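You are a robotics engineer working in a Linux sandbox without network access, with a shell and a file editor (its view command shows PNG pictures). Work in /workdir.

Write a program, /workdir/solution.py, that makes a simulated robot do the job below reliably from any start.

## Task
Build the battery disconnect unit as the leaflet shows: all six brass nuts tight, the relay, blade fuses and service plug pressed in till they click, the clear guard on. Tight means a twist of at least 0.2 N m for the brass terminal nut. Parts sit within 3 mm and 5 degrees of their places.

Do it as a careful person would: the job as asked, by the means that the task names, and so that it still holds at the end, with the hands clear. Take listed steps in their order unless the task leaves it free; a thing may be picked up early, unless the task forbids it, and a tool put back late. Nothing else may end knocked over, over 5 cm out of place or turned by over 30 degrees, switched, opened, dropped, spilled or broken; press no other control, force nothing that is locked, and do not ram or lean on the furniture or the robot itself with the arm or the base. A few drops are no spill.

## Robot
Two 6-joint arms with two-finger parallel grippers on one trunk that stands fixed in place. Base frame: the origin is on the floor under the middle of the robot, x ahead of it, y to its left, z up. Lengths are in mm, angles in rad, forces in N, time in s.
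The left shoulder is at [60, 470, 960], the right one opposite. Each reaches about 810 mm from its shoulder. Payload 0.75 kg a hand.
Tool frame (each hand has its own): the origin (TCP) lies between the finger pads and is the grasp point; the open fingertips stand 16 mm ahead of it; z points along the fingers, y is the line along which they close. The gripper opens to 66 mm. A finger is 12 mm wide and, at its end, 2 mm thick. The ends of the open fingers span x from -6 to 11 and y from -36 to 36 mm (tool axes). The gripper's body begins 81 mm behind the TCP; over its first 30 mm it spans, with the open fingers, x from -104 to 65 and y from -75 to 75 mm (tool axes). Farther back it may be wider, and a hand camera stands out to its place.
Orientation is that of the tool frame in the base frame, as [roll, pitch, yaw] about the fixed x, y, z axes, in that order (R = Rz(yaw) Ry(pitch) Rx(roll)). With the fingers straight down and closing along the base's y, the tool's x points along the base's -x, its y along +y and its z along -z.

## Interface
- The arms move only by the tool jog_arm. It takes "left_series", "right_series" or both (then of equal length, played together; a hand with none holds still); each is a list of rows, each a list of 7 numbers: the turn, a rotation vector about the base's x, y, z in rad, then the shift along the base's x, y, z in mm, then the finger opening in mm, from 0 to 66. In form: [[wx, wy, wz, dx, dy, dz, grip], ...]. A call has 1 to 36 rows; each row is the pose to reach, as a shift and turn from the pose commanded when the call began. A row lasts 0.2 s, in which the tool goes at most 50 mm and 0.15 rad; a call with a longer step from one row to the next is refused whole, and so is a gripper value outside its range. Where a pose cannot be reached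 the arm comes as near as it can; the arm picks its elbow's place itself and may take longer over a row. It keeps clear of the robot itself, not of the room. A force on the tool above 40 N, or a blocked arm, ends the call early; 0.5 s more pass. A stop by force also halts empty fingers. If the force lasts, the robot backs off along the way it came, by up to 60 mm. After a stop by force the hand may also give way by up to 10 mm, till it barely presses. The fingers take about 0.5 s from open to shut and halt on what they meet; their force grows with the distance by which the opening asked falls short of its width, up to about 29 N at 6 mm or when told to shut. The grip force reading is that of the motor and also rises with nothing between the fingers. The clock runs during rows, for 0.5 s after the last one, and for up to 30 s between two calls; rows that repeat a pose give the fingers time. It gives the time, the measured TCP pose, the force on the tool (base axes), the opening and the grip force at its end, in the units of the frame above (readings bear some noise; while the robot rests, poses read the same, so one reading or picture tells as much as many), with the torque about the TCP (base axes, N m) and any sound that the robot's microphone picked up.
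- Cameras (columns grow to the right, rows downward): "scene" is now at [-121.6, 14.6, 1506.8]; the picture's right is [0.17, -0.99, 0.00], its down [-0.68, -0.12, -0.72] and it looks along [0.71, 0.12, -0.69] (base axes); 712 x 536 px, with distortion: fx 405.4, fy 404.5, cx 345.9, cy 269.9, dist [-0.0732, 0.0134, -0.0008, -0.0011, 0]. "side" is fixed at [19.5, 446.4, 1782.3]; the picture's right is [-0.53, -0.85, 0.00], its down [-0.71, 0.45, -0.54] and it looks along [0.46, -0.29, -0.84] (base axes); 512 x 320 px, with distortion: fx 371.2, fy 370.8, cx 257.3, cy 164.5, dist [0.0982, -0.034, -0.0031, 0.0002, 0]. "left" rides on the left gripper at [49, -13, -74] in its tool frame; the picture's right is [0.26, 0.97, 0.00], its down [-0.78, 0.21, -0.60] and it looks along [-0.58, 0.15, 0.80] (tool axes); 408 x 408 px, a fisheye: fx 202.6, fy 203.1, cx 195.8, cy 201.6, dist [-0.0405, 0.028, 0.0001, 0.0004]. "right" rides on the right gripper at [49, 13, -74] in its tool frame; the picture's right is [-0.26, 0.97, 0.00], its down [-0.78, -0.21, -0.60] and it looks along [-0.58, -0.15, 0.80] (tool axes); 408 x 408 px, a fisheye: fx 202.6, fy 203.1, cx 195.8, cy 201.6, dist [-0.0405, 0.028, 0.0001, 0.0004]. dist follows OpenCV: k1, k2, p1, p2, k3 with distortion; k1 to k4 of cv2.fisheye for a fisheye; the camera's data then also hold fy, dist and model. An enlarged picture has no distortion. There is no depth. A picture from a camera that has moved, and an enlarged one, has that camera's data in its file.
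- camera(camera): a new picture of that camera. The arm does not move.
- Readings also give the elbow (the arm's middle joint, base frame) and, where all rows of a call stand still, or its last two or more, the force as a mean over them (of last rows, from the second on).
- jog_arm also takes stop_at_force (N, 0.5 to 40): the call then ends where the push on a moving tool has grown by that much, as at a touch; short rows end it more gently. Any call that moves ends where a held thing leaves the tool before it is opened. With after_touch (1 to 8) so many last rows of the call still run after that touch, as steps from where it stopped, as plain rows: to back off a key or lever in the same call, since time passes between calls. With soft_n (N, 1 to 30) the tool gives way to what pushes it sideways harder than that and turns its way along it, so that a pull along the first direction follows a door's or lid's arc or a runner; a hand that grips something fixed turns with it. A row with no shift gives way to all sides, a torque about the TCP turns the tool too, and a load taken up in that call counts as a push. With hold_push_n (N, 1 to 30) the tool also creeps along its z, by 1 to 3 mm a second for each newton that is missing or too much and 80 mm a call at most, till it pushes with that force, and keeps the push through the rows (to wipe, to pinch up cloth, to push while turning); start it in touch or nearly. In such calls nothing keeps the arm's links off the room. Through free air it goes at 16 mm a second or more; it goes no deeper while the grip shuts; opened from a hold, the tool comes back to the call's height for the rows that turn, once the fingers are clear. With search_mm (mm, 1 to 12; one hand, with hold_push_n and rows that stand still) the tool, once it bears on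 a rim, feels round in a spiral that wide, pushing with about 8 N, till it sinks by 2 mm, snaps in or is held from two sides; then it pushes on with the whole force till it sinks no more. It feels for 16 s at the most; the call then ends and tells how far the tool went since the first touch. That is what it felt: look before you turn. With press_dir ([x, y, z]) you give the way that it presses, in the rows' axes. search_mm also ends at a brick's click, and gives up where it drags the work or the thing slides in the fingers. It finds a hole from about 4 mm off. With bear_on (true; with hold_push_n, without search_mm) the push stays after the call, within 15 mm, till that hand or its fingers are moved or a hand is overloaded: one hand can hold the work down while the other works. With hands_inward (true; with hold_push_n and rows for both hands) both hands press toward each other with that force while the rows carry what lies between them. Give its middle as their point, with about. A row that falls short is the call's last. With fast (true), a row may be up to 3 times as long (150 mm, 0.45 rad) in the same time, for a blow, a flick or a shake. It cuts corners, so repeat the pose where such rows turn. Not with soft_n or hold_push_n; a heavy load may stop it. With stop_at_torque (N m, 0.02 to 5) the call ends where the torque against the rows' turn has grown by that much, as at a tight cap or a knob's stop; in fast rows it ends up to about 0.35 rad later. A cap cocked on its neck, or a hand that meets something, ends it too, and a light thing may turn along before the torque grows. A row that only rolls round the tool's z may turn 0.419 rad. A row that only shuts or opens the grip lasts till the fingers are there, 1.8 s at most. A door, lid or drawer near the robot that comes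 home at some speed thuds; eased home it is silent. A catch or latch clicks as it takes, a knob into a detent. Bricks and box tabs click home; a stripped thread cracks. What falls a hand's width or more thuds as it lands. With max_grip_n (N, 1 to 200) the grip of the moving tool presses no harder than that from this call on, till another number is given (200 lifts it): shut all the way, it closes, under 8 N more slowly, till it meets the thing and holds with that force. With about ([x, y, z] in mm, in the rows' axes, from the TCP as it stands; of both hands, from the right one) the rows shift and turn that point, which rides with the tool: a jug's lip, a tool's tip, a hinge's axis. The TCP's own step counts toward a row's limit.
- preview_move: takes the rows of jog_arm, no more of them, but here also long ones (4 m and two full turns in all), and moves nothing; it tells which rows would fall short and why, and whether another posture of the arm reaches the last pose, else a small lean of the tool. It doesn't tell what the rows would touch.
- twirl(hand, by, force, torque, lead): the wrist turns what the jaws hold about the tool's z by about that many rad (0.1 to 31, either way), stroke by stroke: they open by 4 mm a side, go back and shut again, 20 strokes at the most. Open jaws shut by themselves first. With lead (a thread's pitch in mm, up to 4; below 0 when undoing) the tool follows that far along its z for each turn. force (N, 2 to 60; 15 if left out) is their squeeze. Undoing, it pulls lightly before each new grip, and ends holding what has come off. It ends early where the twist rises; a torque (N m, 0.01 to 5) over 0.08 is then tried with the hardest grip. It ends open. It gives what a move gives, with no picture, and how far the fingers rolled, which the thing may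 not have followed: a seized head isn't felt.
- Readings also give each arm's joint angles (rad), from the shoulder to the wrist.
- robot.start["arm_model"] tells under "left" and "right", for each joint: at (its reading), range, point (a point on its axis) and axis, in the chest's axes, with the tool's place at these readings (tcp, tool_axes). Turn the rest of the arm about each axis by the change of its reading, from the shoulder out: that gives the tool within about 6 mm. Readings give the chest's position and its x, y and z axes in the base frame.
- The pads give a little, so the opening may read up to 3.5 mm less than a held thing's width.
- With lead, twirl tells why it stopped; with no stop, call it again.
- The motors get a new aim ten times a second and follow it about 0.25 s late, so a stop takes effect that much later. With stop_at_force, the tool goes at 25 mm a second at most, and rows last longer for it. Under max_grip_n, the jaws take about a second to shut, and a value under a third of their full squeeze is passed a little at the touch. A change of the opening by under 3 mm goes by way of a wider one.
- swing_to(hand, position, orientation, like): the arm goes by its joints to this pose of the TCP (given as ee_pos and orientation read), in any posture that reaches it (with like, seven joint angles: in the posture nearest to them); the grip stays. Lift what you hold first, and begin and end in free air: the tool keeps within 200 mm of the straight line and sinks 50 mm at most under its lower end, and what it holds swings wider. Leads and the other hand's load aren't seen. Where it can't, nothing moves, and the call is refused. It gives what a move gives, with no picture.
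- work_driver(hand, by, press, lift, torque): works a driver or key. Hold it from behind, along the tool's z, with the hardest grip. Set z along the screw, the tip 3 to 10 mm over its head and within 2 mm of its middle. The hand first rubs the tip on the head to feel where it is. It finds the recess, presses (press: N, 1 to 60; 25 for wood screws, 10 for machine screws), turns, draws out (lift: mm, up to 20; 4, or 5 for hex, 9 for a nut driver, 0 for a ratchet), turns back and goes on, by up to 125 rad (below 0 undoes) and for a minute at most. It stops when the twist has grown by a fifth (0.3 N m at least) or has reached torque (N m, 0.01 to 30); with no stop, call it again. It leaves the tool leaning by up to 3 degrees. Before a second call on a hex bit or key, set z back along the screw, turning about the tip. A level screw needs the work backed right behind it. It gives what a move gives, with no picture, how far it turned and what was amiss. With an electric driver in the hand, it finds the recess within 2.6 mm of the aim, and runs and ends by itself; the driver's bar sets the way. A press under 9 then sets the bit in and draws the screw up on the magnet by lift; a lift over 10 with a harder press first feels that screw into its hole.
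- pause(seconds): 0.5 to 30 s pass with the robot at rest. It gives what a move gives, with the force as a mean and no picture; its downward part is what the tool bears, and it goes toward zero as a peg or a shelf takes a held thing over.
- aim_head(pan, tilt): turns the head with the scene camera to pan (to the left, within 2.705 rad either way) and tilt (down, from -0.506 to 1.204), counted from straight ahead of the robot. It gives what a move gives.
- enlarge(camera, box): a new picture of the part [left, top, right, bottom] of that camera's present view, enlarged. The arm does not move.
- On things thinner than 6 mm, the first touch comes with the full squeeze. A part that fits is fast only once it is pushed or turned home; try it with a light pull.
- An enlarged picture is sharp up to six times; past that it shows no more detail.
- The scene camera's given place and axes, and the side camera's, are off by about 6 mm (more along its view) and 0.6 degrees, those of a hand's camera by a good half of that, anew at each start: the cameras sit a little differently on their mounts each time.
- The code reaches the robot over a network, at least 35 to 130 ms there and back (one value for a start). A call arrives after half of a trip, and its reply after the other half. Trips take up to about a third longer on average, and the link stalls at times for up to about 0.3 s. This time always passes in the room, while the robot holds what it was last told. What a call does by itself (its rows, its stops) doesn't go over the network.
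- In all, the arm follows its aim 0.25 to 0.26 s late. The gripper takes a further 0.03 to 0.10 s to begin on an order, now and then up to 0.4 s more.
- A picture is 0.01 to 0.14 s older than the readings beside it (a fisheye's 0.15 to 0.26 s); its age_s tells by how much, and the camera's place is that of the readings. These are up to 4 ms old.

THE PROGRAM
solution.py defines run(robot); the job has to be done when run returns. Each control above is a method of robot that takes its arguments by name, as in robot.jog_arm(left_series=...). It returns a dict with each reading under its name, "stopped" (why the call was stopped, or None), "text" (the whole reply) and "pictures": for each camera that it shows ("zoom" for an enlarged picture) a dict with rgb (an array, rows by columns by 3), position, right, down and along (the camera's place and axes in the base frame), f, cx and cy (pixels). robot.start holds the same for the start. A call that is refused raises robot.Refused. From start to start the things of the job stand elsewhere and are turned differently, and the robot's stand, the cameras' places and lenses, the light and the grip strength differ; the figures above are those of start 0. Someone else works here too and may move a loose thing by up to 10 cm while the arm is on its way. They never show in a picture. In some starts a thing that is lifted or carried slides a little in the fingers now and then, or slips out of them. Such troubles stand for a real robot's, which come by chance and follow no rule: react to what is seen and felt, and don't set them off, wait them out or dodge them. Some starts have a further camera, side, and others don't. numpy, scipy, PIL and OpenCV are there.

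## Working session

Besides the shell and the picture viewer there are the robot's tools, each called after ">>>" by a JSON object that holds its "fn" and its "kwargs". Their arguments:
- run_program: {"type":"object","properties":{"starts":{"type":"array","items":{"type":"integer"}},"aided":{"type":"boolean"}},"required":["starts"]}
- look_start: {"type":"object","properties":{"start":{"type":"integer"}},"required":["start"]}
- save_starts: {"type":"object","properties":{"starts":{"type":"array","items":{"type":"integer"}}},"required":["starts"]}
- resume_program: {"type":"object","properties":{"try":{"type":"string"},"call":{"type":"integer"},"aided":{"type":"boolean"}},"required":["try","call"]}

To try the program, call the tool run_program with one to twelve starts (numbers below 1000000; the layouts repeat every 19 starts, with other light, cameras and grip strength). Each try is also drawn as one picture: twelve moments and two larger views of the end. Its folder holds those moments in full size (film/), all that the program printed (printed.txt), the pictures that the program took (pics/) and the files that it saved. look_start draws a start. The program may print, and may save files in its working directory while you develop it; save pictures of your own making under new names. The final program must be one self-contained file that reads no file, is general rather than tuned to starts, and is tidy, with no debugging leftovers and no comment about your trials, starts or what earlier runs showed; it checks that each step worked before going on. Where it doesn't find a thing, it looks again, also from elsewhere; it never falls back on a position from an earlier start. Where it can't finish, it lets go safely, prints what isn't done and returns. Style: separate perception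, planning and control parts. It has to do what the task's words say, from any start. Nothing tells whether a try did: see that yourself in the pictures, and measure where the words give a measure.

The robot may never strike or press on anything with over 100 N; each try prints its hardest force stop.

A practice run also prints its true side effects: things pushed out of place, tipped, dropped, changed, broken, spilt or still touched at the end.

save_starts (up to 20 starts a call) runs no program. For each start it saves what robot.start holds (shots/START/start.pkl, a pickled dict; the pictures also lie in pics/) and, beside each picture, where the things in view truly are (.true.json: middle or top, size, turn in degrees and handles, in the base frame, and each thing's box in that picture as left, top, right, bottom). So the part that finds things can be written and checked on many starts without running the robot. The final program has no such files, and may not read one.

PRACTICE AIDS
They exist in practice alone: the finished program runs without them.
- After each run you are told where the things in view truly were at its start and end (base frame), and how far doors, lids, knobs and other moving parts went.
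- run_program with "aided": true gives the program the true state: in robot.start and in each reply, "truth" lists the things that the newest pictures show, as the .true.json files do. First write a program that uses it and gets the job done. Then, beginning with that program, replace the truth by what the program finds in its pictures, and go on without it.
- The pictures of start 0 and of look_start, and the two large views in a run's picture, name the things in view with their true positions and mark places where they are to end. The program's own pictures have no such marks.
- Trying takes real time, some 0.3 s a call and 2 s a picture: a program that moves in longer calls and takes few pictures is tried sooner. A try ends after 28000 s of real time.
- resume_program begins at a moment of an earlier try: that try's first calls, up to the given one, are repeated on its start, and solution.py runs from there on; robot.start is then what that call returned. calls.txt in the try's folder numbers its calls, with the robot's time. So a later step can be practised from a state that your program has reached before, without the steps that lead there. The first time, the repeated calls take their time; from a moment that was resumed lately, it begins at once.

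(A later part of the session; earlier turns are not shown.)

```bash
cd /workdir; cat src/i_planning.py
```

```text
from i_holds import *  # build: drop
from scipy.optimize import linear_sum_assignment  # build: import

# ----------------------------------------------------------------------------
# Planning: moves, regrasps and ways that keep clear of everything
# ----------------------------------------------------------------------------

# For each arm and hold: what it costs, how wide the fingers open for it, and the tool's pose.
Ways = namedtuple("Ways", "costs openings tools")
NO_PLAN = np.inf, None


def lies_in(thing, zone):
    return zone.shape.gap(apply(thing.pose, thing.shape.skin(5.0)), 1).min() < 0


class Planner:
    REGRASP = 3.0       # the cost of setting a thing down and taking it anew
    DEAR = 14.0         # a plan that costs more is worth a wider search

    def __init__(self, world, arms):
        self.world, self.arms = world, arms
        self.holds = functools.cache(Holds)

    def relief(self, without=(), more=()):
        return Relief(self.world.bodies(without) + self.world.furniture + list(more), self.world.bench_z)

    def _ways(self, kind, tools, relief, plays, lift=LIFT):
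        """The ways to bring a hand to these poses, one for each of a kind's holds. plays: how far off the fingers may stand."""
        holds, ways = self.holds(kind), Ways(*np.full((2, len(self.arms), len(tools)), np.inf), np.array([tools] * len(self.arms)))
        for arm, costs, openings in zip(self.arms, ways.costs, ways.openings):
            usable = from_above(tools, kind)
            costs[usable] = posture_cost(arm, tools[usable], lift, kind.weight) + holds.costs[usable] / 2
            usable = np.isfinite(costs)
            extra, openings[usable] = relief.access(arm, tools[usable], holds.widths[usable], plays)
            costs[usable] += extra
        return ways

    def _starts(self, thing, relief, shunned, skewed):
        """The ways to take the thing where it lies, also askew if so told; those like a shunned attempt cost more."""
        holds = self.holds(thing.kind)
        best = self._ways(thing.kind, thing.pose @ holds.poses, relief, (6.0, 3.0))
        yaws = (0,) if thing.kind.level else (0, -15, 15, -30, 30)
        for yaw, lean in list(itertools.product(yaws, (0, -10, 10, -20, 20)))[1:] if skewed else ():
            ways = self._ways(thing.kind, askew(thing.pose @ holds.poses, yaw, lean), relief, (9.0, 6.0))
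            ways.costs[:] += 1 + math.hypot(yaw, lean) / 10
            better = ways.costs < best.costs
            better[better] = clear_of(thing.shape, inverse(thing.pose) @ ways.tools[better], np.maximum(ways.openings - 3, holds.widths + 2)[better])
            for old, new in zip(best, ways):
                old[better] = new[better]
        for tried in (tried for tried in shunned if tried.kind is thing.kind and norm(tried.spot - thing.middle()) < 15):
            a = self.arms.index(tried.arm)
            best.costs[a, np.einsum("ij,hij->h", tried.axes, best.tools[a, :, :3, :3]) > 2.85] += 4
        return best

    def ends(self, place, chassis, relief):
        """For each arm and hold: what it costs to put a thing into its place with the chassis at this pose, and by which of its turns."""
        goals = np.array([chassis @ place.pose @ make_pose(turn) for turn in place.kind.turns])
        costs = np.array([self._ways(place.kind, T @ self.holds(place.kind).poses, relief, (3.0,), place.depth + 15).costs for T in goals])
        return 1.3 * costs.min(0), goals[costs.argmin(0)]

    def _at_rest(self, kind, R):
        """For each arm and hold: about what it costs on the bare bench, when a thing lies turned by R."""
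        holds, costs = self.holds(kind), np.full((len(self.arms), len(self.holds(kind).poses)), np.inf)
        tools = shift(500, 0, self.world.bench_z) @ self._lying(kind, R) @ holds.poses
        usable, bare = from_above(tools, kind), Relief([], self.world.bench_z)
        for arm, row in zip(self.arms, costs):
            row[usable] = holds.costs[usable] / 2 + bare.access(arm, tools[usable], holds.widths[usable], (4.5,))[0]
        return costs, slant_cost(tools)

    def _with_regrasp(self, kind, ends):
        """The costs of ends, where the same arm may set the thing down once more on the way."""
        options = [ends]
        for R in RESTS[kind]:
            there = sum(self._at_rest(kind, R))
            options.append(there + (there + ends).min(1, keepdims=True) + self.REGRASP + 1)
        return np.min(options, 0)

    def _move(self, thing, starts, way, goal, final):
        holds, (a, h) = self.holds(thing.kind), np.unravel_index(way, starts.costs.shape)
        return Move(thing, self.arms[a], inverse(thing.pose) @ starts.tools[a, h], holds.poses[h], holds.widths[h], starts.openings[a, h], goal, final)

    def _chain(self, thing, place, shunned, ignored=()):
        """The cost of the cheapest chain of moves that takes the thing to its place, and the first of them."""
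        relief = self.relief([thing, *ignored])
        ends, goals = self.ends(place, self.world.chassis.pose, relief)
        for skewed in (False, True):
            starts = self._starts(thing, relief, shunned, skewed)
            direct = starts.costs + ends
            best = direct.min(), self._move(thing, starts, direct.argmin(), goals.reshape(-1, 4, 4)[direct.argmin()], True)
            for regrasps in (1, 2):
                if best[0] > regrasps * (self.REGRASP + 2):
                    onward = ends if regrasps == 1 else self._with_regrasp(thing.kind, ends)
                    cost, move = self._to_rest(thing, starts, onward, bound=best[0] - self.REGRASP)
                    best = (cost + self.REGRASP, move) if move else best
            if best[0] < self.DEAR:
                break
        return best if best[0] < np.inf else NO_PLAN

    def next_move(self, thing, place, shunned=()):
        """The next move toward having the thing in its place, which may be to take another one out of the way; or None."""
        cost, move = self._chain(thing, place, shunned)
        self.cost = cost  # build: drop
        if cost > self.DEAR:
            centres = np.array([thing.middle(), apply(self.world.chassis.pose @ place.pose, thing.shape.middle)])
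            apart = {other: np.linalg.norm(centres - other.middle(), axis=1).min() for other in self.world.things if other is not thing and not other.place}
            near = sorted((other for other in apart if apart[other] < 170 + other.shape.radius), key=apart.get)
            for count in range(1, len(near) + 1):
                if self._chain(thing, place, shunned, near[:count])[0] < cost - 2 * self.REGRASP:
                    return self.aside(near[count - 1], [self._zone(centre, 320) for centre in centres], shunned) or move
        return move or self.aside(thing, (), shunned)

    def _zone(self, centre, width):
        return Body(Shape([drum(*centre[:2], span(self.world.bench_z, 2 * FLOOR), width, "clear")]), np.eye(4))

    def aside(self, thing, keep_off, shunned, onward=None):
        """A move that sets the thing down somewhere else with room, or None."""
        relief, best = self.relief([thing]), NO_PLAN
        for skewed in (False, True):
            if best[0] > self.DEAR:
                best = self._to_rest(thing, self._starts(thing, relief, shunned, skewed), onward, keep_off)
        return best[1]

    def _to_rest(self, thing, starts, onward, keep_off=(), bound=np.inf):
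        """The cost of the cheapest move, under bound, that sets the thing down, and that move. onward: what it then costs to go on with each arm and hold."""
        relief, best = self.relief([thing] * (onward is not None), keep_off), NO_PLAN
        for rank, R in enumerate(self._faces(thing)):
            cost, way, rest = self._by_rest(thing, R, relief, starts.costs + 0.5 * (rank > 0), onward, min(bound, best[0]))
            if rest is not None:
                best = cost, self._move(thing, starts, way, rest, False)
        return best

    def drag(self, thing):
        """How to slide a thing that offers no hold to where it has one. None if there is no need or no way."""
        relief, holds, ways = self.relief([thing]), self.holds(thing.kind), []
        if self._starts(thing, relief, (), True).costs.min() < np.inf:
            return None
        for length, way in itertools.product((30, 50, 70), around(UP, X_AXIS, range(0, 360, 20))):
            poses = np.array([shift(*length * share * way) @ thing.pose for share in np.linspace(0.25, 1, 7)])
            level = np.ptp(self.world.ground(apply(poses[-1], thing.shape.hull)) - thing.corners()[:, 2].min()) < 1
            if level and self.world.on_bench(poses[-1, :3, 3], 40) and relief.gap(shift(z=3) @ poses, thing.shape.skin(5.0), 1.0).min() > 0:
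                ways.append((self._ways(thing.kind, poses[-1] @ holds.poses, relief, (6.0,)).costs.min() + length / 40, length * way))
        cost, way = min(ways, key=lambda option: option[0], default=NO_PLAN)
        if cost == np.inf:
            return None
        top, options = np.r_[apply(thing.pose, thing.kind.plain.middle)[:2], thing.corners()[:, 2].max()], []
        tools = np.array([make_pose(tool_axes(*np.multiply(angles, DEG))) for angles in itertools.product(range(0, 60, 5), range(-90, 91, 15), range(0, 360, 15))])
        tips = spread(tools, FINGERTIPS)
        tools[:, :3, 3] = top - tips[np.arange(len(tips)), tips[..., 2].argmin(1)]
        for arm in self.arms:
            costs = posture_cost(arm, tools) + posture_cost(arm, shift(*way) @ tools)
            some = tools[costs < np.inf]
            gaps = relief.hand_gap(arm, np.array([backed(some), some, shift(*way) @ some]), 0, 8.0).min(0)
            costs[costs < np.inf] += np.where(gaps > 2, (8 - gaps) / 2, np.inf)
            options.append((costs.min(), Drag(arm, tools[costs.argmin()], way)))
        cost, drag = min(options, key=lambda option: option[0])
        return drag if cost < np.inf else None

    def putting_costs(self, arm, poses, anyhow=False):
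        """What it costs the arm to put what it holds, as it holds it, at each of these poses; anyhow: only how far it is from being able to."""
        tools = poses @ inverse(arm.held.grasp)
        gaps = self.relief([arm.held.thing]).hand_gap(arm, shift(z=2) @ tools, arm.width() + 7, 1.0)
        if anyhow:
            return -np.minimum(joint_slack(arm.model.solve(tools)), 0.3) - gaps / 20
        return posture_cost(arm, tools, 20, arm.held.thing.kind.weight) + np.where(gaps > -2, 1 - gaps, np.inf)

    def goal_as_held(self, arm, place, anyhow=False):
        """The least cost of putting the held thing into its place, and the pose on the chassis that has it."""
        goals = np.array([place.pose @ make_pose(turn) for turn in place.kind.turns])
        costs = self.putting_costs(arm, self.world.chassis.pose @ goals, anyhow)
        return costs.min(), goals[costs.argmin()]

    def put_away(self, arm, keep_off=()):
        """A pose in which the arm can set down what it holds, or None."""
        thing, best = arm.held.thing, NO_PLAN
        for R in self._faces(thing):
            poses, costs = self._rests(thing, R, self.relief([thing], keep_off), [[arm]])
            costs += self.putting_costs(arm, poses)
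            if costs.min(initial=np.inf) < best[0]:
                best = costs.min(), poses[costs.argmin()]
        return best[1]

    def off_the_ground(self, thing, tool, opening):
        """The tool's pose at a thing, raised a little if the fingertips would else touch something."""
        poses = np.array([shift(z=z) @ tool for z in np.arange(0, 3.1, 0.5)])
        gaps = self.relief([thing]).finger_gap(poses, opening, 0.7)
        return poses[np.argmax(gaps > gaps.max() - 0.05)]

    def allotment(self, chassis):
        """Which loose thing goes to which empty place, by the places' names, so that the ways are short. One that lies on the chassis goes first."""
        filled, result = [thing.place.name for thing in self.world.things if thing.place], {}
        for kind in PARTS:
            places = [place for place in PLACES if place.kind is kind and place.name not in filled]
            things = [thing for thing in self.world.of_kind(kind) if not thing.place]
            places = places[:len(things)]
            costs = np.array([norm(thing.middle() - (chassis @ place.pose)[:3, 3]) ** 2 - 1e7 * (place is places[0] and self.world.over_chassis(thing))
                              for place in places for thing in things])
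            result.update({places[p].name: things[t] for p, t in zip(*linear_sum_assignment(costs.reshape(len(places), len(things))))})
        return result

    @staticmethod
    def _faces(thing):
        """The ways in which the thing can lie, the nearest to its present one first."""
        faces = sorted(RESTS[thing.kind], key=lambda R: -R[2] @ thing.pose[2, :3])
        return faces if not faces or faces[0][2] @ thing.pose[2, :3] > 0.8 else [levelled(thing.pose[:3, :3])] + faces

    @staticmethod
    def _lying(kind, R):
        """The pose in which a thing turned by R rests on the origin."""
        return make_pose(R, -np.r_[(R @ kind.shape.middle)[:2], (kind.shape.hull @ R[2]).min()])

    def _rests(self, thing, R, relief, reachers, most=900):
        """Poses in which the thing, turned by R and any yaw, would lie level and clear, and their costs. reachers: lists of arms, of which one each should be near."""
        spots = apply(self.world.bench, np.stack(np.meshgrid(np.arange(-540, 541, 20.0), np.arange(-180, 201, 20.0), [0.0]), -1).reshape(-1, 3))
        spots[:, 2], room = self.world.ground(spots), relief.room(spots)
        costs = np.maximum(0, 50 - room) / 30 + np.linalg.norm(spots - thing.middle(), axis=1) / 600 + 0.5 * ~self.world.on_bench(spots, 50)
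        far = sum(np.maximum(0, np.min([np.linalg.norm((spots - arm.chain.shoulder)[:, :2], axis=1) for arm in arms], 0) - 500) for arms in reachers)
        chosen = np.array([k for k in np.argsort(costs + far / 60) if room[k] > 18], int)
        turned = np.array([self._lying(thing.kind, rot_z(a * DEG) @ R) for a in range(0, 360, 15)])
        outline = spread(turned, thing.shape.skin(max(6.0, thing.shape.radius / 10)))
        feet = outline[:, outline[0, :, 2] < MAT + 3]
        poses, pose_costs = [], []
        for k in chosen:
            clear = (relief.grown[8].ravel()[relief.cells(outline + spots[k])] < spots[k, 2] + np.maximum(1, outline[..., 2] - 8)).all(1)
            borne = (relief.grown[0].ravel()[relief.cells(1.15 * feet + spots[k])] > spots[k, 2] - 1) & self.world.on_bench(feet + spots[k], 12)
            poses += list(shift(*spots[k]) @ turned[clear & borne.all(1)])
            pose_costs += [costs[k]] * (len(poses) - len(pose_costs))
            if len(poses) > most:
                break
        return np.array(poses).reshape(-1, 4, 4), np.array(pose_costs)

    def _by_rest(self, thing, R, relief, first, last, bound):
        """The cheapest rest, under bound, at which a hold of those in first gives way to one in last: its cost, that first hold, and its pose."""
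        kind, holds, best = thing.kind, self.holds(thing.kind), (bound, None, None)
        (plain, slant), stages = self._at_rest(kind, R), []
        for ways in (first,) if last is None else (first, last):
            options = []
            for arm, costs in zip(self.arms, ways + plain):
                order = [h for h in np.argsort(costs + slant)[:70] if costs[h] + slant[h] < bound]
                options += [(arm, holds.poses[order], costs[order])] if order else []
            if not options:
                return best
            stages.append(options)
        poses, costs = self._rests(thing, R, relief, [[arm for arm, _, _ in options] for options in stages])
        hopes = costs + sum(np.min([(posture_cost(arm, poses[:, None] @ grasps, LIFT, kind.weight) + own).min(1) for arm, grasps, own in options], 0) for options in stages)
        for k in np.argsort(hopes)[:30]:
            if hopes[k] < best[0] - 0.15:
                there = self._ways(kind, poses[k] @ holds.poses, relief, (4.5,)).costs
                cost = costs[k] + (first + there).min() + (0 if last is None else (last + there).min())
                if cost < best[0]:
                    best = cost, (first + there).argmin(), poses[k]
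        return best

    def chassis_goal(self):
        """Where the arms reach all of the chassis: drawn up to the bench's front edge."""
        corners = apply(inverse(self.world.bench), self.world.chassis.corners())
        return shift(*self.world.bench[:3, 1] * (BENCH_Y[0] - corners[:, 1].min())) @ self.world.chassis.pose

    def foreseen(self, chassis, places):
        """The relief of the bare bench with the chassis at this pose and these places filled."""
        bodies = [Body(CHASSIS.shape, chassis)] + [Body(place.kind.shape, chassis @ place.pose) for place in places]
        return Relief(bodies + self.world.trays + self.world.furniture, self.world.bench_z)

    def staging_move(self, thing, ends, lane, shunned=()):
        """Before the chassis fills the lane, the one place that both arms reach well: a move that takes the thing
        out of the lane, or over to the arm that has to fit it. None if there is no need or no way."""
        onward = self._with_regrasp(thing.kind, ends)
        if lies_in(thing, lane):
            return self.aside(thing, [lane], shunned, onward) or self.aside(thing, [lane], shunned)
        near, fitting = self._starts(thing, self.relief([thing]), (), False).costs.min(1), ends.min(1)
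        near = near if near.min() < np.inf else np.array([norm(thing.middle() - arm.chain.shoulder) / 10 for arm in self.arms])
        if (near + fitting).min() > near.min() + fitting.min() + 4.5:
            onward[fitting.argmax()] = np.inf
            return self.aside(thing, (), shunned, onward)
        return None

    def lane(self, goal):
        """The room that the chassis needs on its way to goal."""
        corners = np.vstack([apply(T, CHASSIS.shape.hull * (1.06, 1.06, 1)) for T in (self.world.chassis.pose, goal)])
        outline = cv2.boxPoints(cv2.minAreaRect(corners[:, :2].astype(np.float32)))
        return Body(Shape([Piece([(*xy, self.world.bench_z + z) for xy in outline for z in (-5, FLOOR)], "clear")]), np.eye(4))

    def tow_holds(self, goal, ignored=()):
        """The cheapest poses in which the two hands hold a post each, well apart, and can draw the chassis to goal: their cost, and the two."""
        chassis, options, passed = self.world.chassis, [], self.relief([self.world.chassis, *ignored])
        way = np.array([shift(*step) for step in np.linspace(0, (goal - chassis.pose)[:3, 3], 10)])
        others = [piece for piece in chassis.shape.pieces if piece.points[:, 2].max() < 45 and piece.points[:, 2].min() < FLOOR + 1]
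        turns = np.array([rot_z(yaw * DEG) @ rot_y(tilt * DEG) @ rot_x(math.pi) for yaw in range(0, 360, 10) for tilt in range(-45, 46, 5)])
        posts = [Body(Shape([drum(x, y, (FLOOR, STUD_TOP[0]), 24.3, "white")]), chassis.pose) for x in POST_X for y in POST_Y]
        for post in posts:
            relief, centre = Relief([Body(Shape(others), chassis.pose)] + [p for p in posts if p is not post], self.world.bench_z), post.middle()
            tools = np.array([make_pose(R, centre - 3 * UP - R @ PINCH) for R in turns])
            row = []
            for arm in self.arms:
                costs = posture_cost(arm, tools) + posture_cost(arm, way[-1] @ tools)
                costs += (np.maximum(0, 1.6 - arm.model.solve(tools)[:, 2]) / 0.25) ** 2 + np.where(relief.hand_gap(arm, tools, 36, 3.0) > 2, 0, np.inf)
                gaps = passed.hand_gap(arm, way[:, None] @ tools[costs < np.inf], 36, 10.0).min(0)
                costs[costs < np.inf] += np.where(gaps > 4, (10 - gaps) / 6, np.inf)
                row.append((costs.min(), tools[costs.argmin()], centre))
            options.append(row)
        pairs = [(left[0] + right[0] + max(0, 180 - (left[2] - right[2])[1]) / 30, [left[1], right[1]])
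                 for (left, _), (_, right) in itertools.permutations(options, 2) if (left[2] - right[2])[1] > 55]
        return min(pairs, key=lambda pair: pair[0])

    def clearing_move(self, goal, shunned):
        """A move that takes a thing out of the way of the hands that draw the chassis to goal. None if there is no need or no way."""
        cost, near = self.tow_holds(goal)[0], sorted(self.world.things, key=lambda thing: norm(thing.middle() - goal[:3, 3]))
        for count in range(1, len(near) + 1) if cost > self.DEAR else ():
            if self.tow_holds(goal, near[:count])[0] < cost - 2 * self.REGRASP:
                return self.aside(near[count - 1], [self._zone(goal[:3, 3], 540)], shunned)
        return None

    def strokes(self, nut, centre):
        """The best way to turn a nut whose place is at this point: the arm, and the tool's poses through a stroke, about the point."""
        relief, best, yaws = self.relief([nut]), (np.inf, None, None), np.array([make_pose(rot_z(a * DEG)) for a in np.arange(0, -720, -STROKE_STEP)])
        for arm, tilt in itertools.product(self.arms, np.array([0, 10, -10, 17, -17, 24, -24, 31, -31, 38, -38, 45, -45]) * DEG):
            R = rot_y(tilt) @ rot_x(math.pi)
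            poses = yaws @ make_pose(R, (0, 0, 12) - R @ PINCH)
            q, high = (arm.model.solve(shift(*centre + z * UP) @ poses) for z in (0, 12))
            usable = (np.minimum(joint_slack(q), joint_slack(high)) > 0.03) & (high[:, 2] > 0.8)
            usable[1:] &= np.abs(np.diff(q[:, 5])) < 1
            usable[usable] = relief.hand_gap(arm, shift(*centre) @ poses[usable] @ shift(PINCH[0] * (tilt == 0)), NUT_OPENING, 3.0) > 0.4
            for first, last in np.flatnonzero(np.diff(np.r_[False, usable, False])).reshape(-1, 2):
                cost = (10 / max(last - first - 1, 0.1) + (0.4 if tilt == 0 else 1)) * (1 + tilt ** 2)
                if last - first > 2 and cost < best[0]:
                    best = cost, arm, poses[first:last]
        if best[1] is None:
            raise Trouble("no arm has room to turn the nut")
        return best[1:]

    @staticmethod
    def lifted(arm, q, height, drawn_in=0):
        """A posture like q with the tool at least so high, and drawn in toward the shoulder by so much, or as the arm's length needs."""
        T = arm.model.pose(q)
        inward = unit((arm.chain.shoulder - T[:3, 3]) * (1, 1, 0))
        for pull in range(drawn_in, 200, 10):
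            result = arm.model.solve(shift(*pull * inward + max(0, height - T[2, 3]) * UP) @ T)
            if joint_slack(result) > min(0.02, joint_slack(q) - 0.01) and result[2] > BENT and abs(result[5] - q[5]) < 1:
                return result
        return q

    def route(self, arm, goal, opening, held=None):
        """Joint waypoints from where the arm is to the posture goal, as low as is clear."""
        start, relief, best = arm.joints(), self.relief(held[:1] if held else ()), (-np.inf, None)
        lowest = max(arm.model.pose(q)[2, 3] for q in (start, goal))
        for rise, pull in [(None, 0)] + sorted(itertools.product((0, 30, 60, 100, 150, 210), (0, 60, 120)), key=sum):
            ups = [self.lifted(arm, q, lowest + rise, by) for q, by in ((start, 0), (start, pull), (goal, pull), (goal, 0)) if rise is not None]
            samples, way = [start], [0.0]
            for corner in ups + [goal]:
                step = arm.chain.jacobian((samples[-1] + corner) / 2) @ (corner - samples[-1])
                length = norm(step[:3]) + 100 * norm(step[3:])
                count = math.ceil(length / 10)
                samples += list(np.linspace(samples[-1], corner, count + 1)[1:])
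                way += list(np.linspace(way[-1], way[-1] + length, count + 1)[1:])
            tools, way = np.array([arm.model.pose(q) for q in samples]), np.array(way)
            gaps = relief.hand_gap(arm, tools, opening, 14.0)
            if held:
                gaps = np.minimum(gaps, relief.gap(tools @ held[1], held[0].shape.skin(6.0), 14.0))
            spare = (gaps - np.minimum(12.0, np.minimum(gaps[0] - 3 + way / 12, gaps[-1] - 3 + (way[-1] - way) / 12))).min()
            best = max(best, (spare, samples[1:] or [goal]), key=lambda option: option[0])
            if spare >= 0:
                break
        if best[0] < -9:
            raise Trouble(f"no clear way for the {arm.side} arm")
        return best[1]

    def lookouts(self, arm, target, count=60):
        """Postures, well clear of everything, from which the hand's camera sees a point."""
        random, tools = np.random.default_rng(0), []
        for _ in range(3000):
            point = target + (random.uniform(-220, 20), -arm.chain.sign * random.uniform(-60, 260), random.uniform(100, 150))
            heading = math.atan2(*(point - arm.chain.shoulder)[1::-1]) + random.uniform(-0.9, 0.9)
            T = make_pose(tool_axes(random.uniform(0, 0.9), heading, random.uniform(-math.pi, math.pi)), point)
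            tools += [T] * bool(unit(apply(inverse(T @ arm.model.mount()), target))[2] > 0.85)
        tools = np.array(tools)
        q = arm.model.solve(tools)
        return list(q[(joint_slack(q) > 0.08) & (q[:, 2] > BENT - 0.1) & (self.relief().hand_gap(arm, tools, WIDEST, 36.0) > 30)][:count])
```

```bash
cd /workdir; cat src/j_skills.py
```

```text
from i_planning import *  # build: drop

# ----------------------------------------------------------------------------
# Control: the skills
# ----------------------------------------------------------------------------

TWIST = 0.24        # a nut is turned till it resists with this torque (N m)
USUAL_TURNS = 6.3   # from the tip of its stud to where a nut bears
DRAG_FORCE = 7.0    # what the fingertips bear on a thing with to slide it (N)
TOW_FORCE = 7.0     # what each hand pulls with to slide the chassis (N)


class Worker:
    """The robot at its bench."""

    def __init__(self, robot):
        self.link, self.world = Link(robot), World()
        self.arms = [Arm(self.link, side) for side in SIDES]
        self.eyes, self.planner = Eyes(self.link, self.world, self.arms), Planner(self.world, self.arms)

    def say(self, *words):  # build: drop
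        print(f"[{self.link.calls} {self.link.readings['clock']:.0f}s c{__import__('time').process_time():.0f} f{__import__('rig')._n[0]}]", *words)  # build: drop

    # Getting about

    @staticmethod
    def rest_posture(arm):
        return arm.chain.solve(make_pose(tool_axes(0, 0, math.pi), (270, -610 * arm.chain.sign, 1020)))

    def clear_view(self):
        """Takes both arms out of the head's view, before anything is known of the bench."""
        for arm in self.arms:
            arm.resync()
        for arm in self.arms:
            arm.glide([self.planner.lifted(arm, arm.joints(), 1020), self.rest_posture(arm)])

    def travel(self, arm, q, opening=None):
        opening = arm.opening if opening is None else opening
        arm.glide(self.planner.route(arm, q, max(opening, arm.width()), arm.held), 120 if arm.held else 190, opening)

    def park(self, arm):
        if np.abs(arm.joints() - self.rest_posture(arm)).max() > 0.1:
            self.travel(arm, self.rest_posture(arm))

    def make_way(self, arm=None):
        for other in self.arms:
            if other is not arm:
                self.park(other)

    def hover(self, arm, T, opening):
        """Brings the hand to just short of the pose T, with the other arm out of the way. Gives the arm."""
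        self.make_way(arm)
        self.travel(arm, arm.model.solve(backed(T)), opening)
        return arm

    def back_off(self, arm, upward=False):
        """Draws the hand back along its fingers, or straight up, as far as the arm allows."""
        T = arm.pose()
        poses = np.array([shift(z=LIFT * share) @ T if upward else backed(T, HOVER * share) for share in np.linspace(1, 0.3, 8)])
        arm.glide(arm.line(poses[np.argmax(np.r_[joint_slack(arm.model.solve(poses[:-1])) > -0.05, True])]), 60)

    def calibrate(self, arm, views=9):
        """Looks at the chassis from the postures in which the arm's model is least sure."""
        lookouts = self.planner.lookouts(arm, apply(self.world.chassis.pose, (0, 0, 40)))
        for _ in range(2 * views):
            if len(arm.model.sightings) >= views or not lookouts:
                break
            if arm.model.sightings:
                k = np.argmax([np.linalg.slogdet(arm.model.doubt(q))[1] - 0.15 * norm(q - arm.joints()) for q in lookouts])
            else:
                k = np.argmin([arm.model.pose(q)[2, 2] + abs(q[3]) + abs(q[5]) / 3 for q in lookouts])
            self.travel(arm, lookouts.pop(k), WIDEST)
            self.eyes.take_bearings(arm)
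        if len(arm.model.sightings) < 4:
            raise Trouble(f"the {arm.side} hand's camera could not find the chassis")
        self.say("calibrated", len(arm.model.sightings), np.abs(arm.model.misses()[:, :3]).max(1))  # build: drop
        self.park(arm)

    def look_from_near(self, point):
        """Brings the nearer arm's camera to where it sees a point well. Gives the arm."""
        arm = min(self.arms, key=lambda arm: norm(arm.chain.shoulder - point))
        lookouts = self.planner.lookouts(arm, point)
        if not lookouts:
            raise Trouble("no hand can get a look at that spot")
        self.make_way(arm)
        self.travel(arm, min(lookouts, key=lambda q: norm((arm.model.pose(q) @ arm.model.mount())[:3, 3] - point - 100 * UP)), WIDEST)
        return arm

    # Taking and leaving

    def take(self, move):
        """Picks a thing up. Tells whether it lay as the move was planned for; if not, it is left lying."""
        arm, thing, planned = move.arm, move.thing, move.thing.pose
        self.hover(arm, planned @ move.pick, move.opening)
        if not self.eyes.inspect(thing, arm):
            raise Lost(thing)
        far, turn = thing.kind.off(thing.pose, planned)
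        T = self.planner.off_the_ground(thing, thing.pose @ move.pick, move.opening)
        self.say("take", thing.kind.name, arm.side, "off %.1f %.1f tilt %.0f up %.1f" % (far, turn / DEG, 180 - tilt_of(T) / DEG, (T - thing.pose @ move.pick)[2, 3]))  # build: drop
        if far > 4 or turn > 9 * DEG or joint_slack(arm.model.solve(T)) < -0.005:
            return False
        arm.approach(T, HOVER - 10)
        found = inverse(arm.pose()) @ thing.pose
        print("   at grasp", difference(arm.pose(), T) * [1, 1, 1, 57, 57, 57], end=" ")  # build: drop
        arm.grip(0)
        print("width", arm.width(), move.width, self.link.readings[arm.side + "_finger_force"])  # build: drop
        skewed = not np.allclose(move.pick, move.hold)
        if not -5 < arm.width() - move.width < 3 + 8 * skewed:
            raise Trouble(f"the fingers did not close on the {thing.kind.name}")
        centre = apply(found @ move.hold, PINCH)
        centred = shift(y=-centre[1]) @ found
        arm.held = Held(thing, turned_about(centred, rotation_between((found @ move.hold)[:3, 1], Y_AXIS), centre * (1, 0, 1)), arm.width() - 8 * skewed, thing.pose)
        self.lift(arm)
        if not self.eyes.see_held(arm, [centred, blend(centred, arm.held.grasp, 0.5)] * skewed):
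            raise Trouble(f"the {thing.kind.name} is not in the hand as it should be")
        return True

    def lift(self, arm):
        """Lifts the thing just taken. If the shoulder can't do that so far out, the thing is first drawn nearer along the ground."""
        for _ in range(4):
            T = arm.pose()
            if shoulder_load(arm.joints(), arm.held.thing.kind.weight) < SURE_LIFT:
                break
            arm.follow(arm.paced(arm.line(shift(z=14) @ T), 12))
            self.say("test lift %.2f" % shoulder_load(arm.joints(), arm.held.thing.kind.weight), (arm.pose() - T)[:3, 3], arm.force())  # build: drop
            if (arm.pose() - T)[2, 3] > 9:
                break
            arm.follow(arm.paced(arm.line(shift(*20 * unit((arm.chain.shoulder - T[:3, 3]) * (1, 1, 0)) + 4 * UP) @ T), 6))
            self.say("drawn", (arm.pose() - T)[:3, 3], arm.force())  # build: drop
        self.back_off(arm, upward=True)

    def let_go(self, arm):
        arm.held = None
        arm.grip(arm.width() + 9)
        self.back_off(arm)

    def set_down(self, arm, pose):
        """Puts the held thing on the bench."""
        thing = arm.held.thing
        self.travel(arm, arm.model.solve(shift(z=25) @ pose @ inverse(arm.held.grasp)))
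        self.eyes.see_held(arm)
        T = self.planner.off_the_ground(thing, shift(z=-0.8) @ pose @ inverse(arm.held.grasp), arm.width() + 5)
        arm.glide(arm.line(shift(z=15) @ T, T), 30)
        self.let_go(arm)
        if not (self.eyes.see_left(arm, thing) or self.eyes.inspect(thing, arm)):
            raise Lost(thing, "is not where it was set down")

    def draw_out(self, thing):
        """Measures from near a thing that seems to offer no hold. If it truly has none, the shut fingertips bear on it and slide it free."""
        drag = self.planner.drag(thing)
        if not self.eyes.inspect(thing, self.hover(drag.arm, drag.tool, 30) if drag else self.look_from_near(thing.middle())):
            raise Lost(thing)
        drag = self.planner.drag(thing)
        if drag:
            arm = self.hover(drag.arm, drag.tool, 0)
            self.say("drag", thing.kind.name, arm.side, drag.way, "tilt %.0f" % (180 - tilt_of(drag.tool) / DEG), arm.model.solve(drag.tool))  # build: drop
            arm.approach(shift(z=4) @ drag.tool, HOVER - 10)
            arm.press(drag.tool, DRAG_FORCE)
            print("   pressed", (arm.pose() - drag.tool)[:3, 3], arm.force())  # build: drop
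            postures = arm.model.solve(np.array([shift(*drag.way * share) @ drag.tool for share in np.r_[np.linspace(0, 1, 20), 1]]))
            arm.send(arm.commands_for(postures) + [arm.give(q, DRAG_FORCE * (0.5 * unit(drag.way) - UP)) for q in postures])
            print("   dragged", (arm.pose() - drag.tool)[:3, 3], arm.force())  # build: drop
            thing.pose = shift(*(arm.pose() - drag.tool)[:2, 3]) @ thing.pose
            self.back_off(arm)
            arm.grip(WIDEST / 2)
            if not (self.eyes.see_left(arm, thing) or self.eyes.inspect(thing, arm)):
                raise Lost(thing, "did not follow the fingers")

    # Fitting

    def aim(self, arm, goal, place):
        """Brings the held thing just over its goal on the chassis. Gives the chassis' pose as the arm's model sees it."""
        chassis, over = self.world.chassis.pose, shift(z=place.depth + 5) @ goal
        if not self.eyes.see_held(arm):
            raise Trouble(f"the {place.name} is not in the hand as it should be")
        for _ in range(3):
            T = chassis @ over @ inverse(arm.held.grasp)
            arm.glide(arm.line(T), 30)
            arm.confirm(T, 9.0)
            chassis = self.eyes.see_seat(arm, apply(chassis @ goal, place.sights))
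            change = difference(chassis @ over @ inverse(arm.held.grasp), T)
            print("   aim", change * [1, 1, 1, 57, 57, 57], difference(chassis, self.world.chassis.pose)[:3])  # build: drop
            if norm(change[:3]) < 1.5 and norm(change[3:]) < 1.5 * DEG:
                break
        return chassis

    @staticmethod
    def height_over(arm, pose):
        return (arm.held.thing.pose - pose)[2, 3]

    def enter(self, arm, chassis, goal, place):
        """Lowers the held thing onto its place, a little aside at each new attempt. Tells whether it went in."""
        height = functools.partial(self.height_over, arm, chassis @ goal)
        for k in range(6):
            aside = shift(*0.55 * math.sqrt(k) * np.array([math.cos(2.4 * k), math.sin(2.4 * k)]))
            above, below = (chassis @ aside @ shift(z=place.depth + z) @ goal @ inverse(arm.held.grasp) for z in (4.5, -place.entered - 3.5))
            if k:
                arm.follow(arm.paced(arm.line(above), 12))
                print("   lifted %.1f" % (height() - place.depth), arm.force())  # build: drop
                if place.kind is NUT and height() < place.depth + 1.2:      # the thread has taken it
                    arm.ease()
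                    return True
            arm.follow(arm.paced(arm.line(above, below), 12))
            print("   enter", k, place.depth, difference(inverse(chassis) @ arm.held.thing.pose, goal) * [1, 1, 1, 57, 57, 57], arm.force())  # build: drop
            if height() < place.depth - place.entered + 0.25 * min(k, 3):
                return True
        return False

    def push_home(self, arm, chassis, goal, place):
        """Takes the held thing down to its goal, and presses it there till it clicks, if it is one that does. Tells whether it got there."""
        for force in (0, 6, 12, 17, 22, 27) if place.clicks else () if place.kind is NUT else (2, 8):
            stop = arm.press(chassis @ goal @ inverse(arm.held.grasp), force)
            print("   press", force, difference(inverse(chassis) @ arm.held.thing.pose, goal) * [1, 1, 1, 57, 57, 57], arm.force(), self.link.sounds)  # build: drop
            if stop or "snap" in self.link.sounds or not place.clicks and self.height_over(arm, chassis @ goal) < 2.4:
                break
        return place.kind is NUT or self.height_over(arm, chassis @ goal) < 3.2 or "snap" in self.link.sounds

    def seat(self, arm, goal, place):
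        """Puts the held thing into its place, at the pose goal on the chassis, and lets go of it."""
        thing = arm.held.thing
        for _ in range(4):
            over = self.world.chassis.pose @ shift(z=place.depth + 16) @ goal
            self.travel(arm, arm.model.solve(over @ inverse(arm.held.grasp)))
            chassis = self.aim(arm, goal, place)
            self.link.sounds.clear()
            entered = self.enter(arm, chassis, goal, place)
            if entered and self.push_home(arm, chassis, goal, place):
                break
            arm.glide(arm.line(shift(z=(over - thing.pose)[2, 3]) @ arm.pose()), 30)
            if place.kind is RELAY and not entered:     # from above, it doesn't show which way its blades run
                arm.held, thing.pose = arm.held._replace(grasp=arm.held.grasp @ QUARTER_TURN), thing.pose @ QUARTER_TURN
                cost, goal = self.planner.goal_as_held(arm, place)
                if cost == np.inf:
                    raise Trouble("the relay has to be taken anew, to go in a quarter turn round")
        else:
            raise Trouble(f"the {place.name} did not go in")
        pinch = apply(inverse(arm.held.grasp), PINCH)
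        arm.ease()
        self.let_go(arm)
        if place.clicks and "snap" in self.link.sounds:
            thing.pose = self.world.chassis.pose @ goal
        else:
            seen = self.eyes.see_left(arm, thing)
            off, lean = apply(inverse(chassis) @ thing.pose, pinch) - apply(goal, pinch), tilt_of(inverse(chassis @ goal) @ thing.pose)
            self.say("seated", place.name, seen, off, "lean %.1f" % (lean / DEG), self.link.sounds)  # build: drop
            if not seen:
                raise Lost(thing, "is not where it was left")
            if place.kind is NUT and off[2] < -1.5:
                thing.pose = NUT.look_alikes(thing.pose)[0]
                raise Trouble(f"the {place.name} is upside down")
            if norm(off[:2]) > 3.0 or off[2] > (place.depth - 0.3 if place.kind is NUT else 2.6) or lean > 5 * DEG:
                raise Trouble(f"the {place.name} does not sit in its place")
        thing.place = place

    def screw(self, nut):
        """Turns a nut that sits on its stud, stroke by stroke, till it is tight."""
        end = (self.world.chassis.pose @ nut.place.pose)[:3, 3]
        arm, poses = self.planner.strokes(nut, end)
        self.make_way(arm)
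        self.travel(arm, arm.model.solve(backed(shift(*nut.pose[:3, 3]) @ poses[0], 32)), NUT_OPENING)
        if not self.eyes.see_left(arm, nut):
            nut.place = None
            raise Lost(nut, "is no longer on its stud")
        centre, upright = nut.pose[:3, 3].copy(), poses[0, 2, 2] < -0.999
        self.say("strokes", arm.side, len(poses), "tilt %.0f" % (180 - tilt_of(poses[0]) / DEG), centre - end)  # build: drop
        turns, firmness, drop = 0.0, 0, PITCH * STROKE_STEP / 360
        while firmness < 3 and turns < 1.4 * USUAL_TURNS:
            free, wary = int((centre[2] - end[2] - 1.7) / drop), firmness > 0 or turns > 1.2 * USUAL_TURNS
            brisk = upright and free > 8 and not wary
            steps = min(len(poses), free if brisk else 7 if wary else MOST_ROWS - 1) - 1
            resistance = self._stroke(arm, shift(*centre) @ poses @ shift(PINCH[0] * brisk), steps, brisk, wary)
            firmness = firmness + resistance if resistance else 0
            turns += steps * STROKE_STEP / 360
            centre[2] = max(centre[2] - drop * steps, end[2])
            nut.pose = make_pose(nut.pose[:3, :3], centre)
        self.back_off(arm)
        nut.pose = make_pose(nut.pose[:3, :3], np.r_[centre[:2], end[2]])
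        seen, name = self.eyes.see_left(arm, nut), nut.place.name
        self.say("screwed %.1f turns" % turns, firmness, seen, nut.pose[:3, 3] - end)  # build: drop
        height = nut.pose[2, 3] - end[2]
        if height < nut.place.depth - 2:
            nut.pose = make_pose(nut.pose[:3, :3], end + height * UP)
        else:
            nut.place = None
        if firmness < 3 or not seen or height > 2.5:
            raise Trouble(f"the {name} did not get tight")

    def _stroke(self, arm, poses, steps, brisk, wary):
        """Turns the nut by so many steps along these poses of the tool: if brisk by the wrist alone, if wary slowly, so that the
        twist shows before the fingers slip. Tells how it resisted: 2 if the twist grew, 1 if the fingers rolled round it, else 0."""
        postures = arm.model.solve(poses)
        back = np.abs(postures[:, 5] - arm.joints()[5]).argmin()
        if back and arm.follow(postures[back::-1]):
            raise Trouble("the fingers caught on the nut")
        for attempt in range(4):
            if not arm.near(poses[0], 3.0):
                arm.approach(poses[0], 8)
            if brisk:
                arm.ease(None if attempt else postures[0])
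            if arm.near(poses[0], 3.0):
                break
        arm.confirm(poses[0], 4.0)
        arm.grip(0)
        width, pinch = arm.width(), apply(poses[0], PINCH)  # build: drop
        if arm.width() < 20:
            raise Trouble("the fingers missed the nut")
        rows = np.vstack([np.linspace(a, b, 4 if wary else 2)[1:] for a, b in zip(postures[:steps], postures[1:])] + [postures[steps]])
        stop = arm.send([np.r_[arm.command[:5], postures[steps, 5]]] if brisk else arm.commands_for(rows), stop_at_torque=TWIST)
        rolled = not brisk and norm((apply(arm.pose(), PINCH) - apply(poses[0], PINCH))[:2]) > 4.5
        print("   stroke", "brisk" if brisk else "wary" if wary else "plain", attempt, "%.0f/%.0f" % (abs(arm.joints()[5] - postures[0, 5]) / DEG, steps * 7.5), width, arm.width(), bool(stop), arm.force(), apply(arm.pose(), PINCH) - pinch) if stop or wary or rolled or steps > 20 else None  # build: drop
        arm.grip(NUT_OPENING)
        if stop and "torque grew" not in stop:
            raise Trouble(f"the {arm.side} arm was stopped: {stop}")
        if brisk and not stop:
            arm.send([np.r_[arm.command[:5], postures[0, 5]]])
        return 2 if stop else int(rolled)

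    def tow(self, goal):
        """Slides the chassis to the pose goal, with a hand on a post at either side."""
        (cost, tools), way = self.planner.tow_holds(goal), (goal - self.world.chassis.pose)[:3, 3]
        if cost == np.inf:
            raise Trouble("the hands can't get hold of the chassis")
        for arm, T in zip(self.arms, tools):
            self.travel(arm, arm.model.solve(backed(T)), 36)
            arm.approach(T, HOVER - 10)
            arm.grip(0)
            self.say("tow grip", arm.width(), arm.joints()[2])  # build: drop
            if not 14 < arm.width() < 27:
                raise Trouble("the fingers did not close on a post")
        shares, commands = np.r_[0, 0, np.linspace(0, 1, int(norm(way) / 3) + 2), 1], {}
        for arm in self.arms:
            postures = arm.model.solve(np.array([shift(*way * share) @ arm.pose() for share in shares]))
            commands[arm] = arm.commands_for(postures) + [arm.give(q, TOW_FORCE * min(1, k / 3) * unit(way)) for k, q in enumerate(postures)]
        play(commands)
        gone = np.mean([(arm.pose() - T)[:3, 3] for arm, T in zip(self.arms, tools)], 0)
        self.say("towed", way, gone, [arm.force() for arm in self.arms])  # build: drop
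        self.world.move_chassis(shift(*gone[:2]) @ self.world.chassis.pose)
        for arm in self.arms:
            arm.ease()
            arm.grip(36)
        for arm in self.arms:
            self.back_off(arm)
        self.make_way()
        self.eyes.see_chassis(4.0)
```

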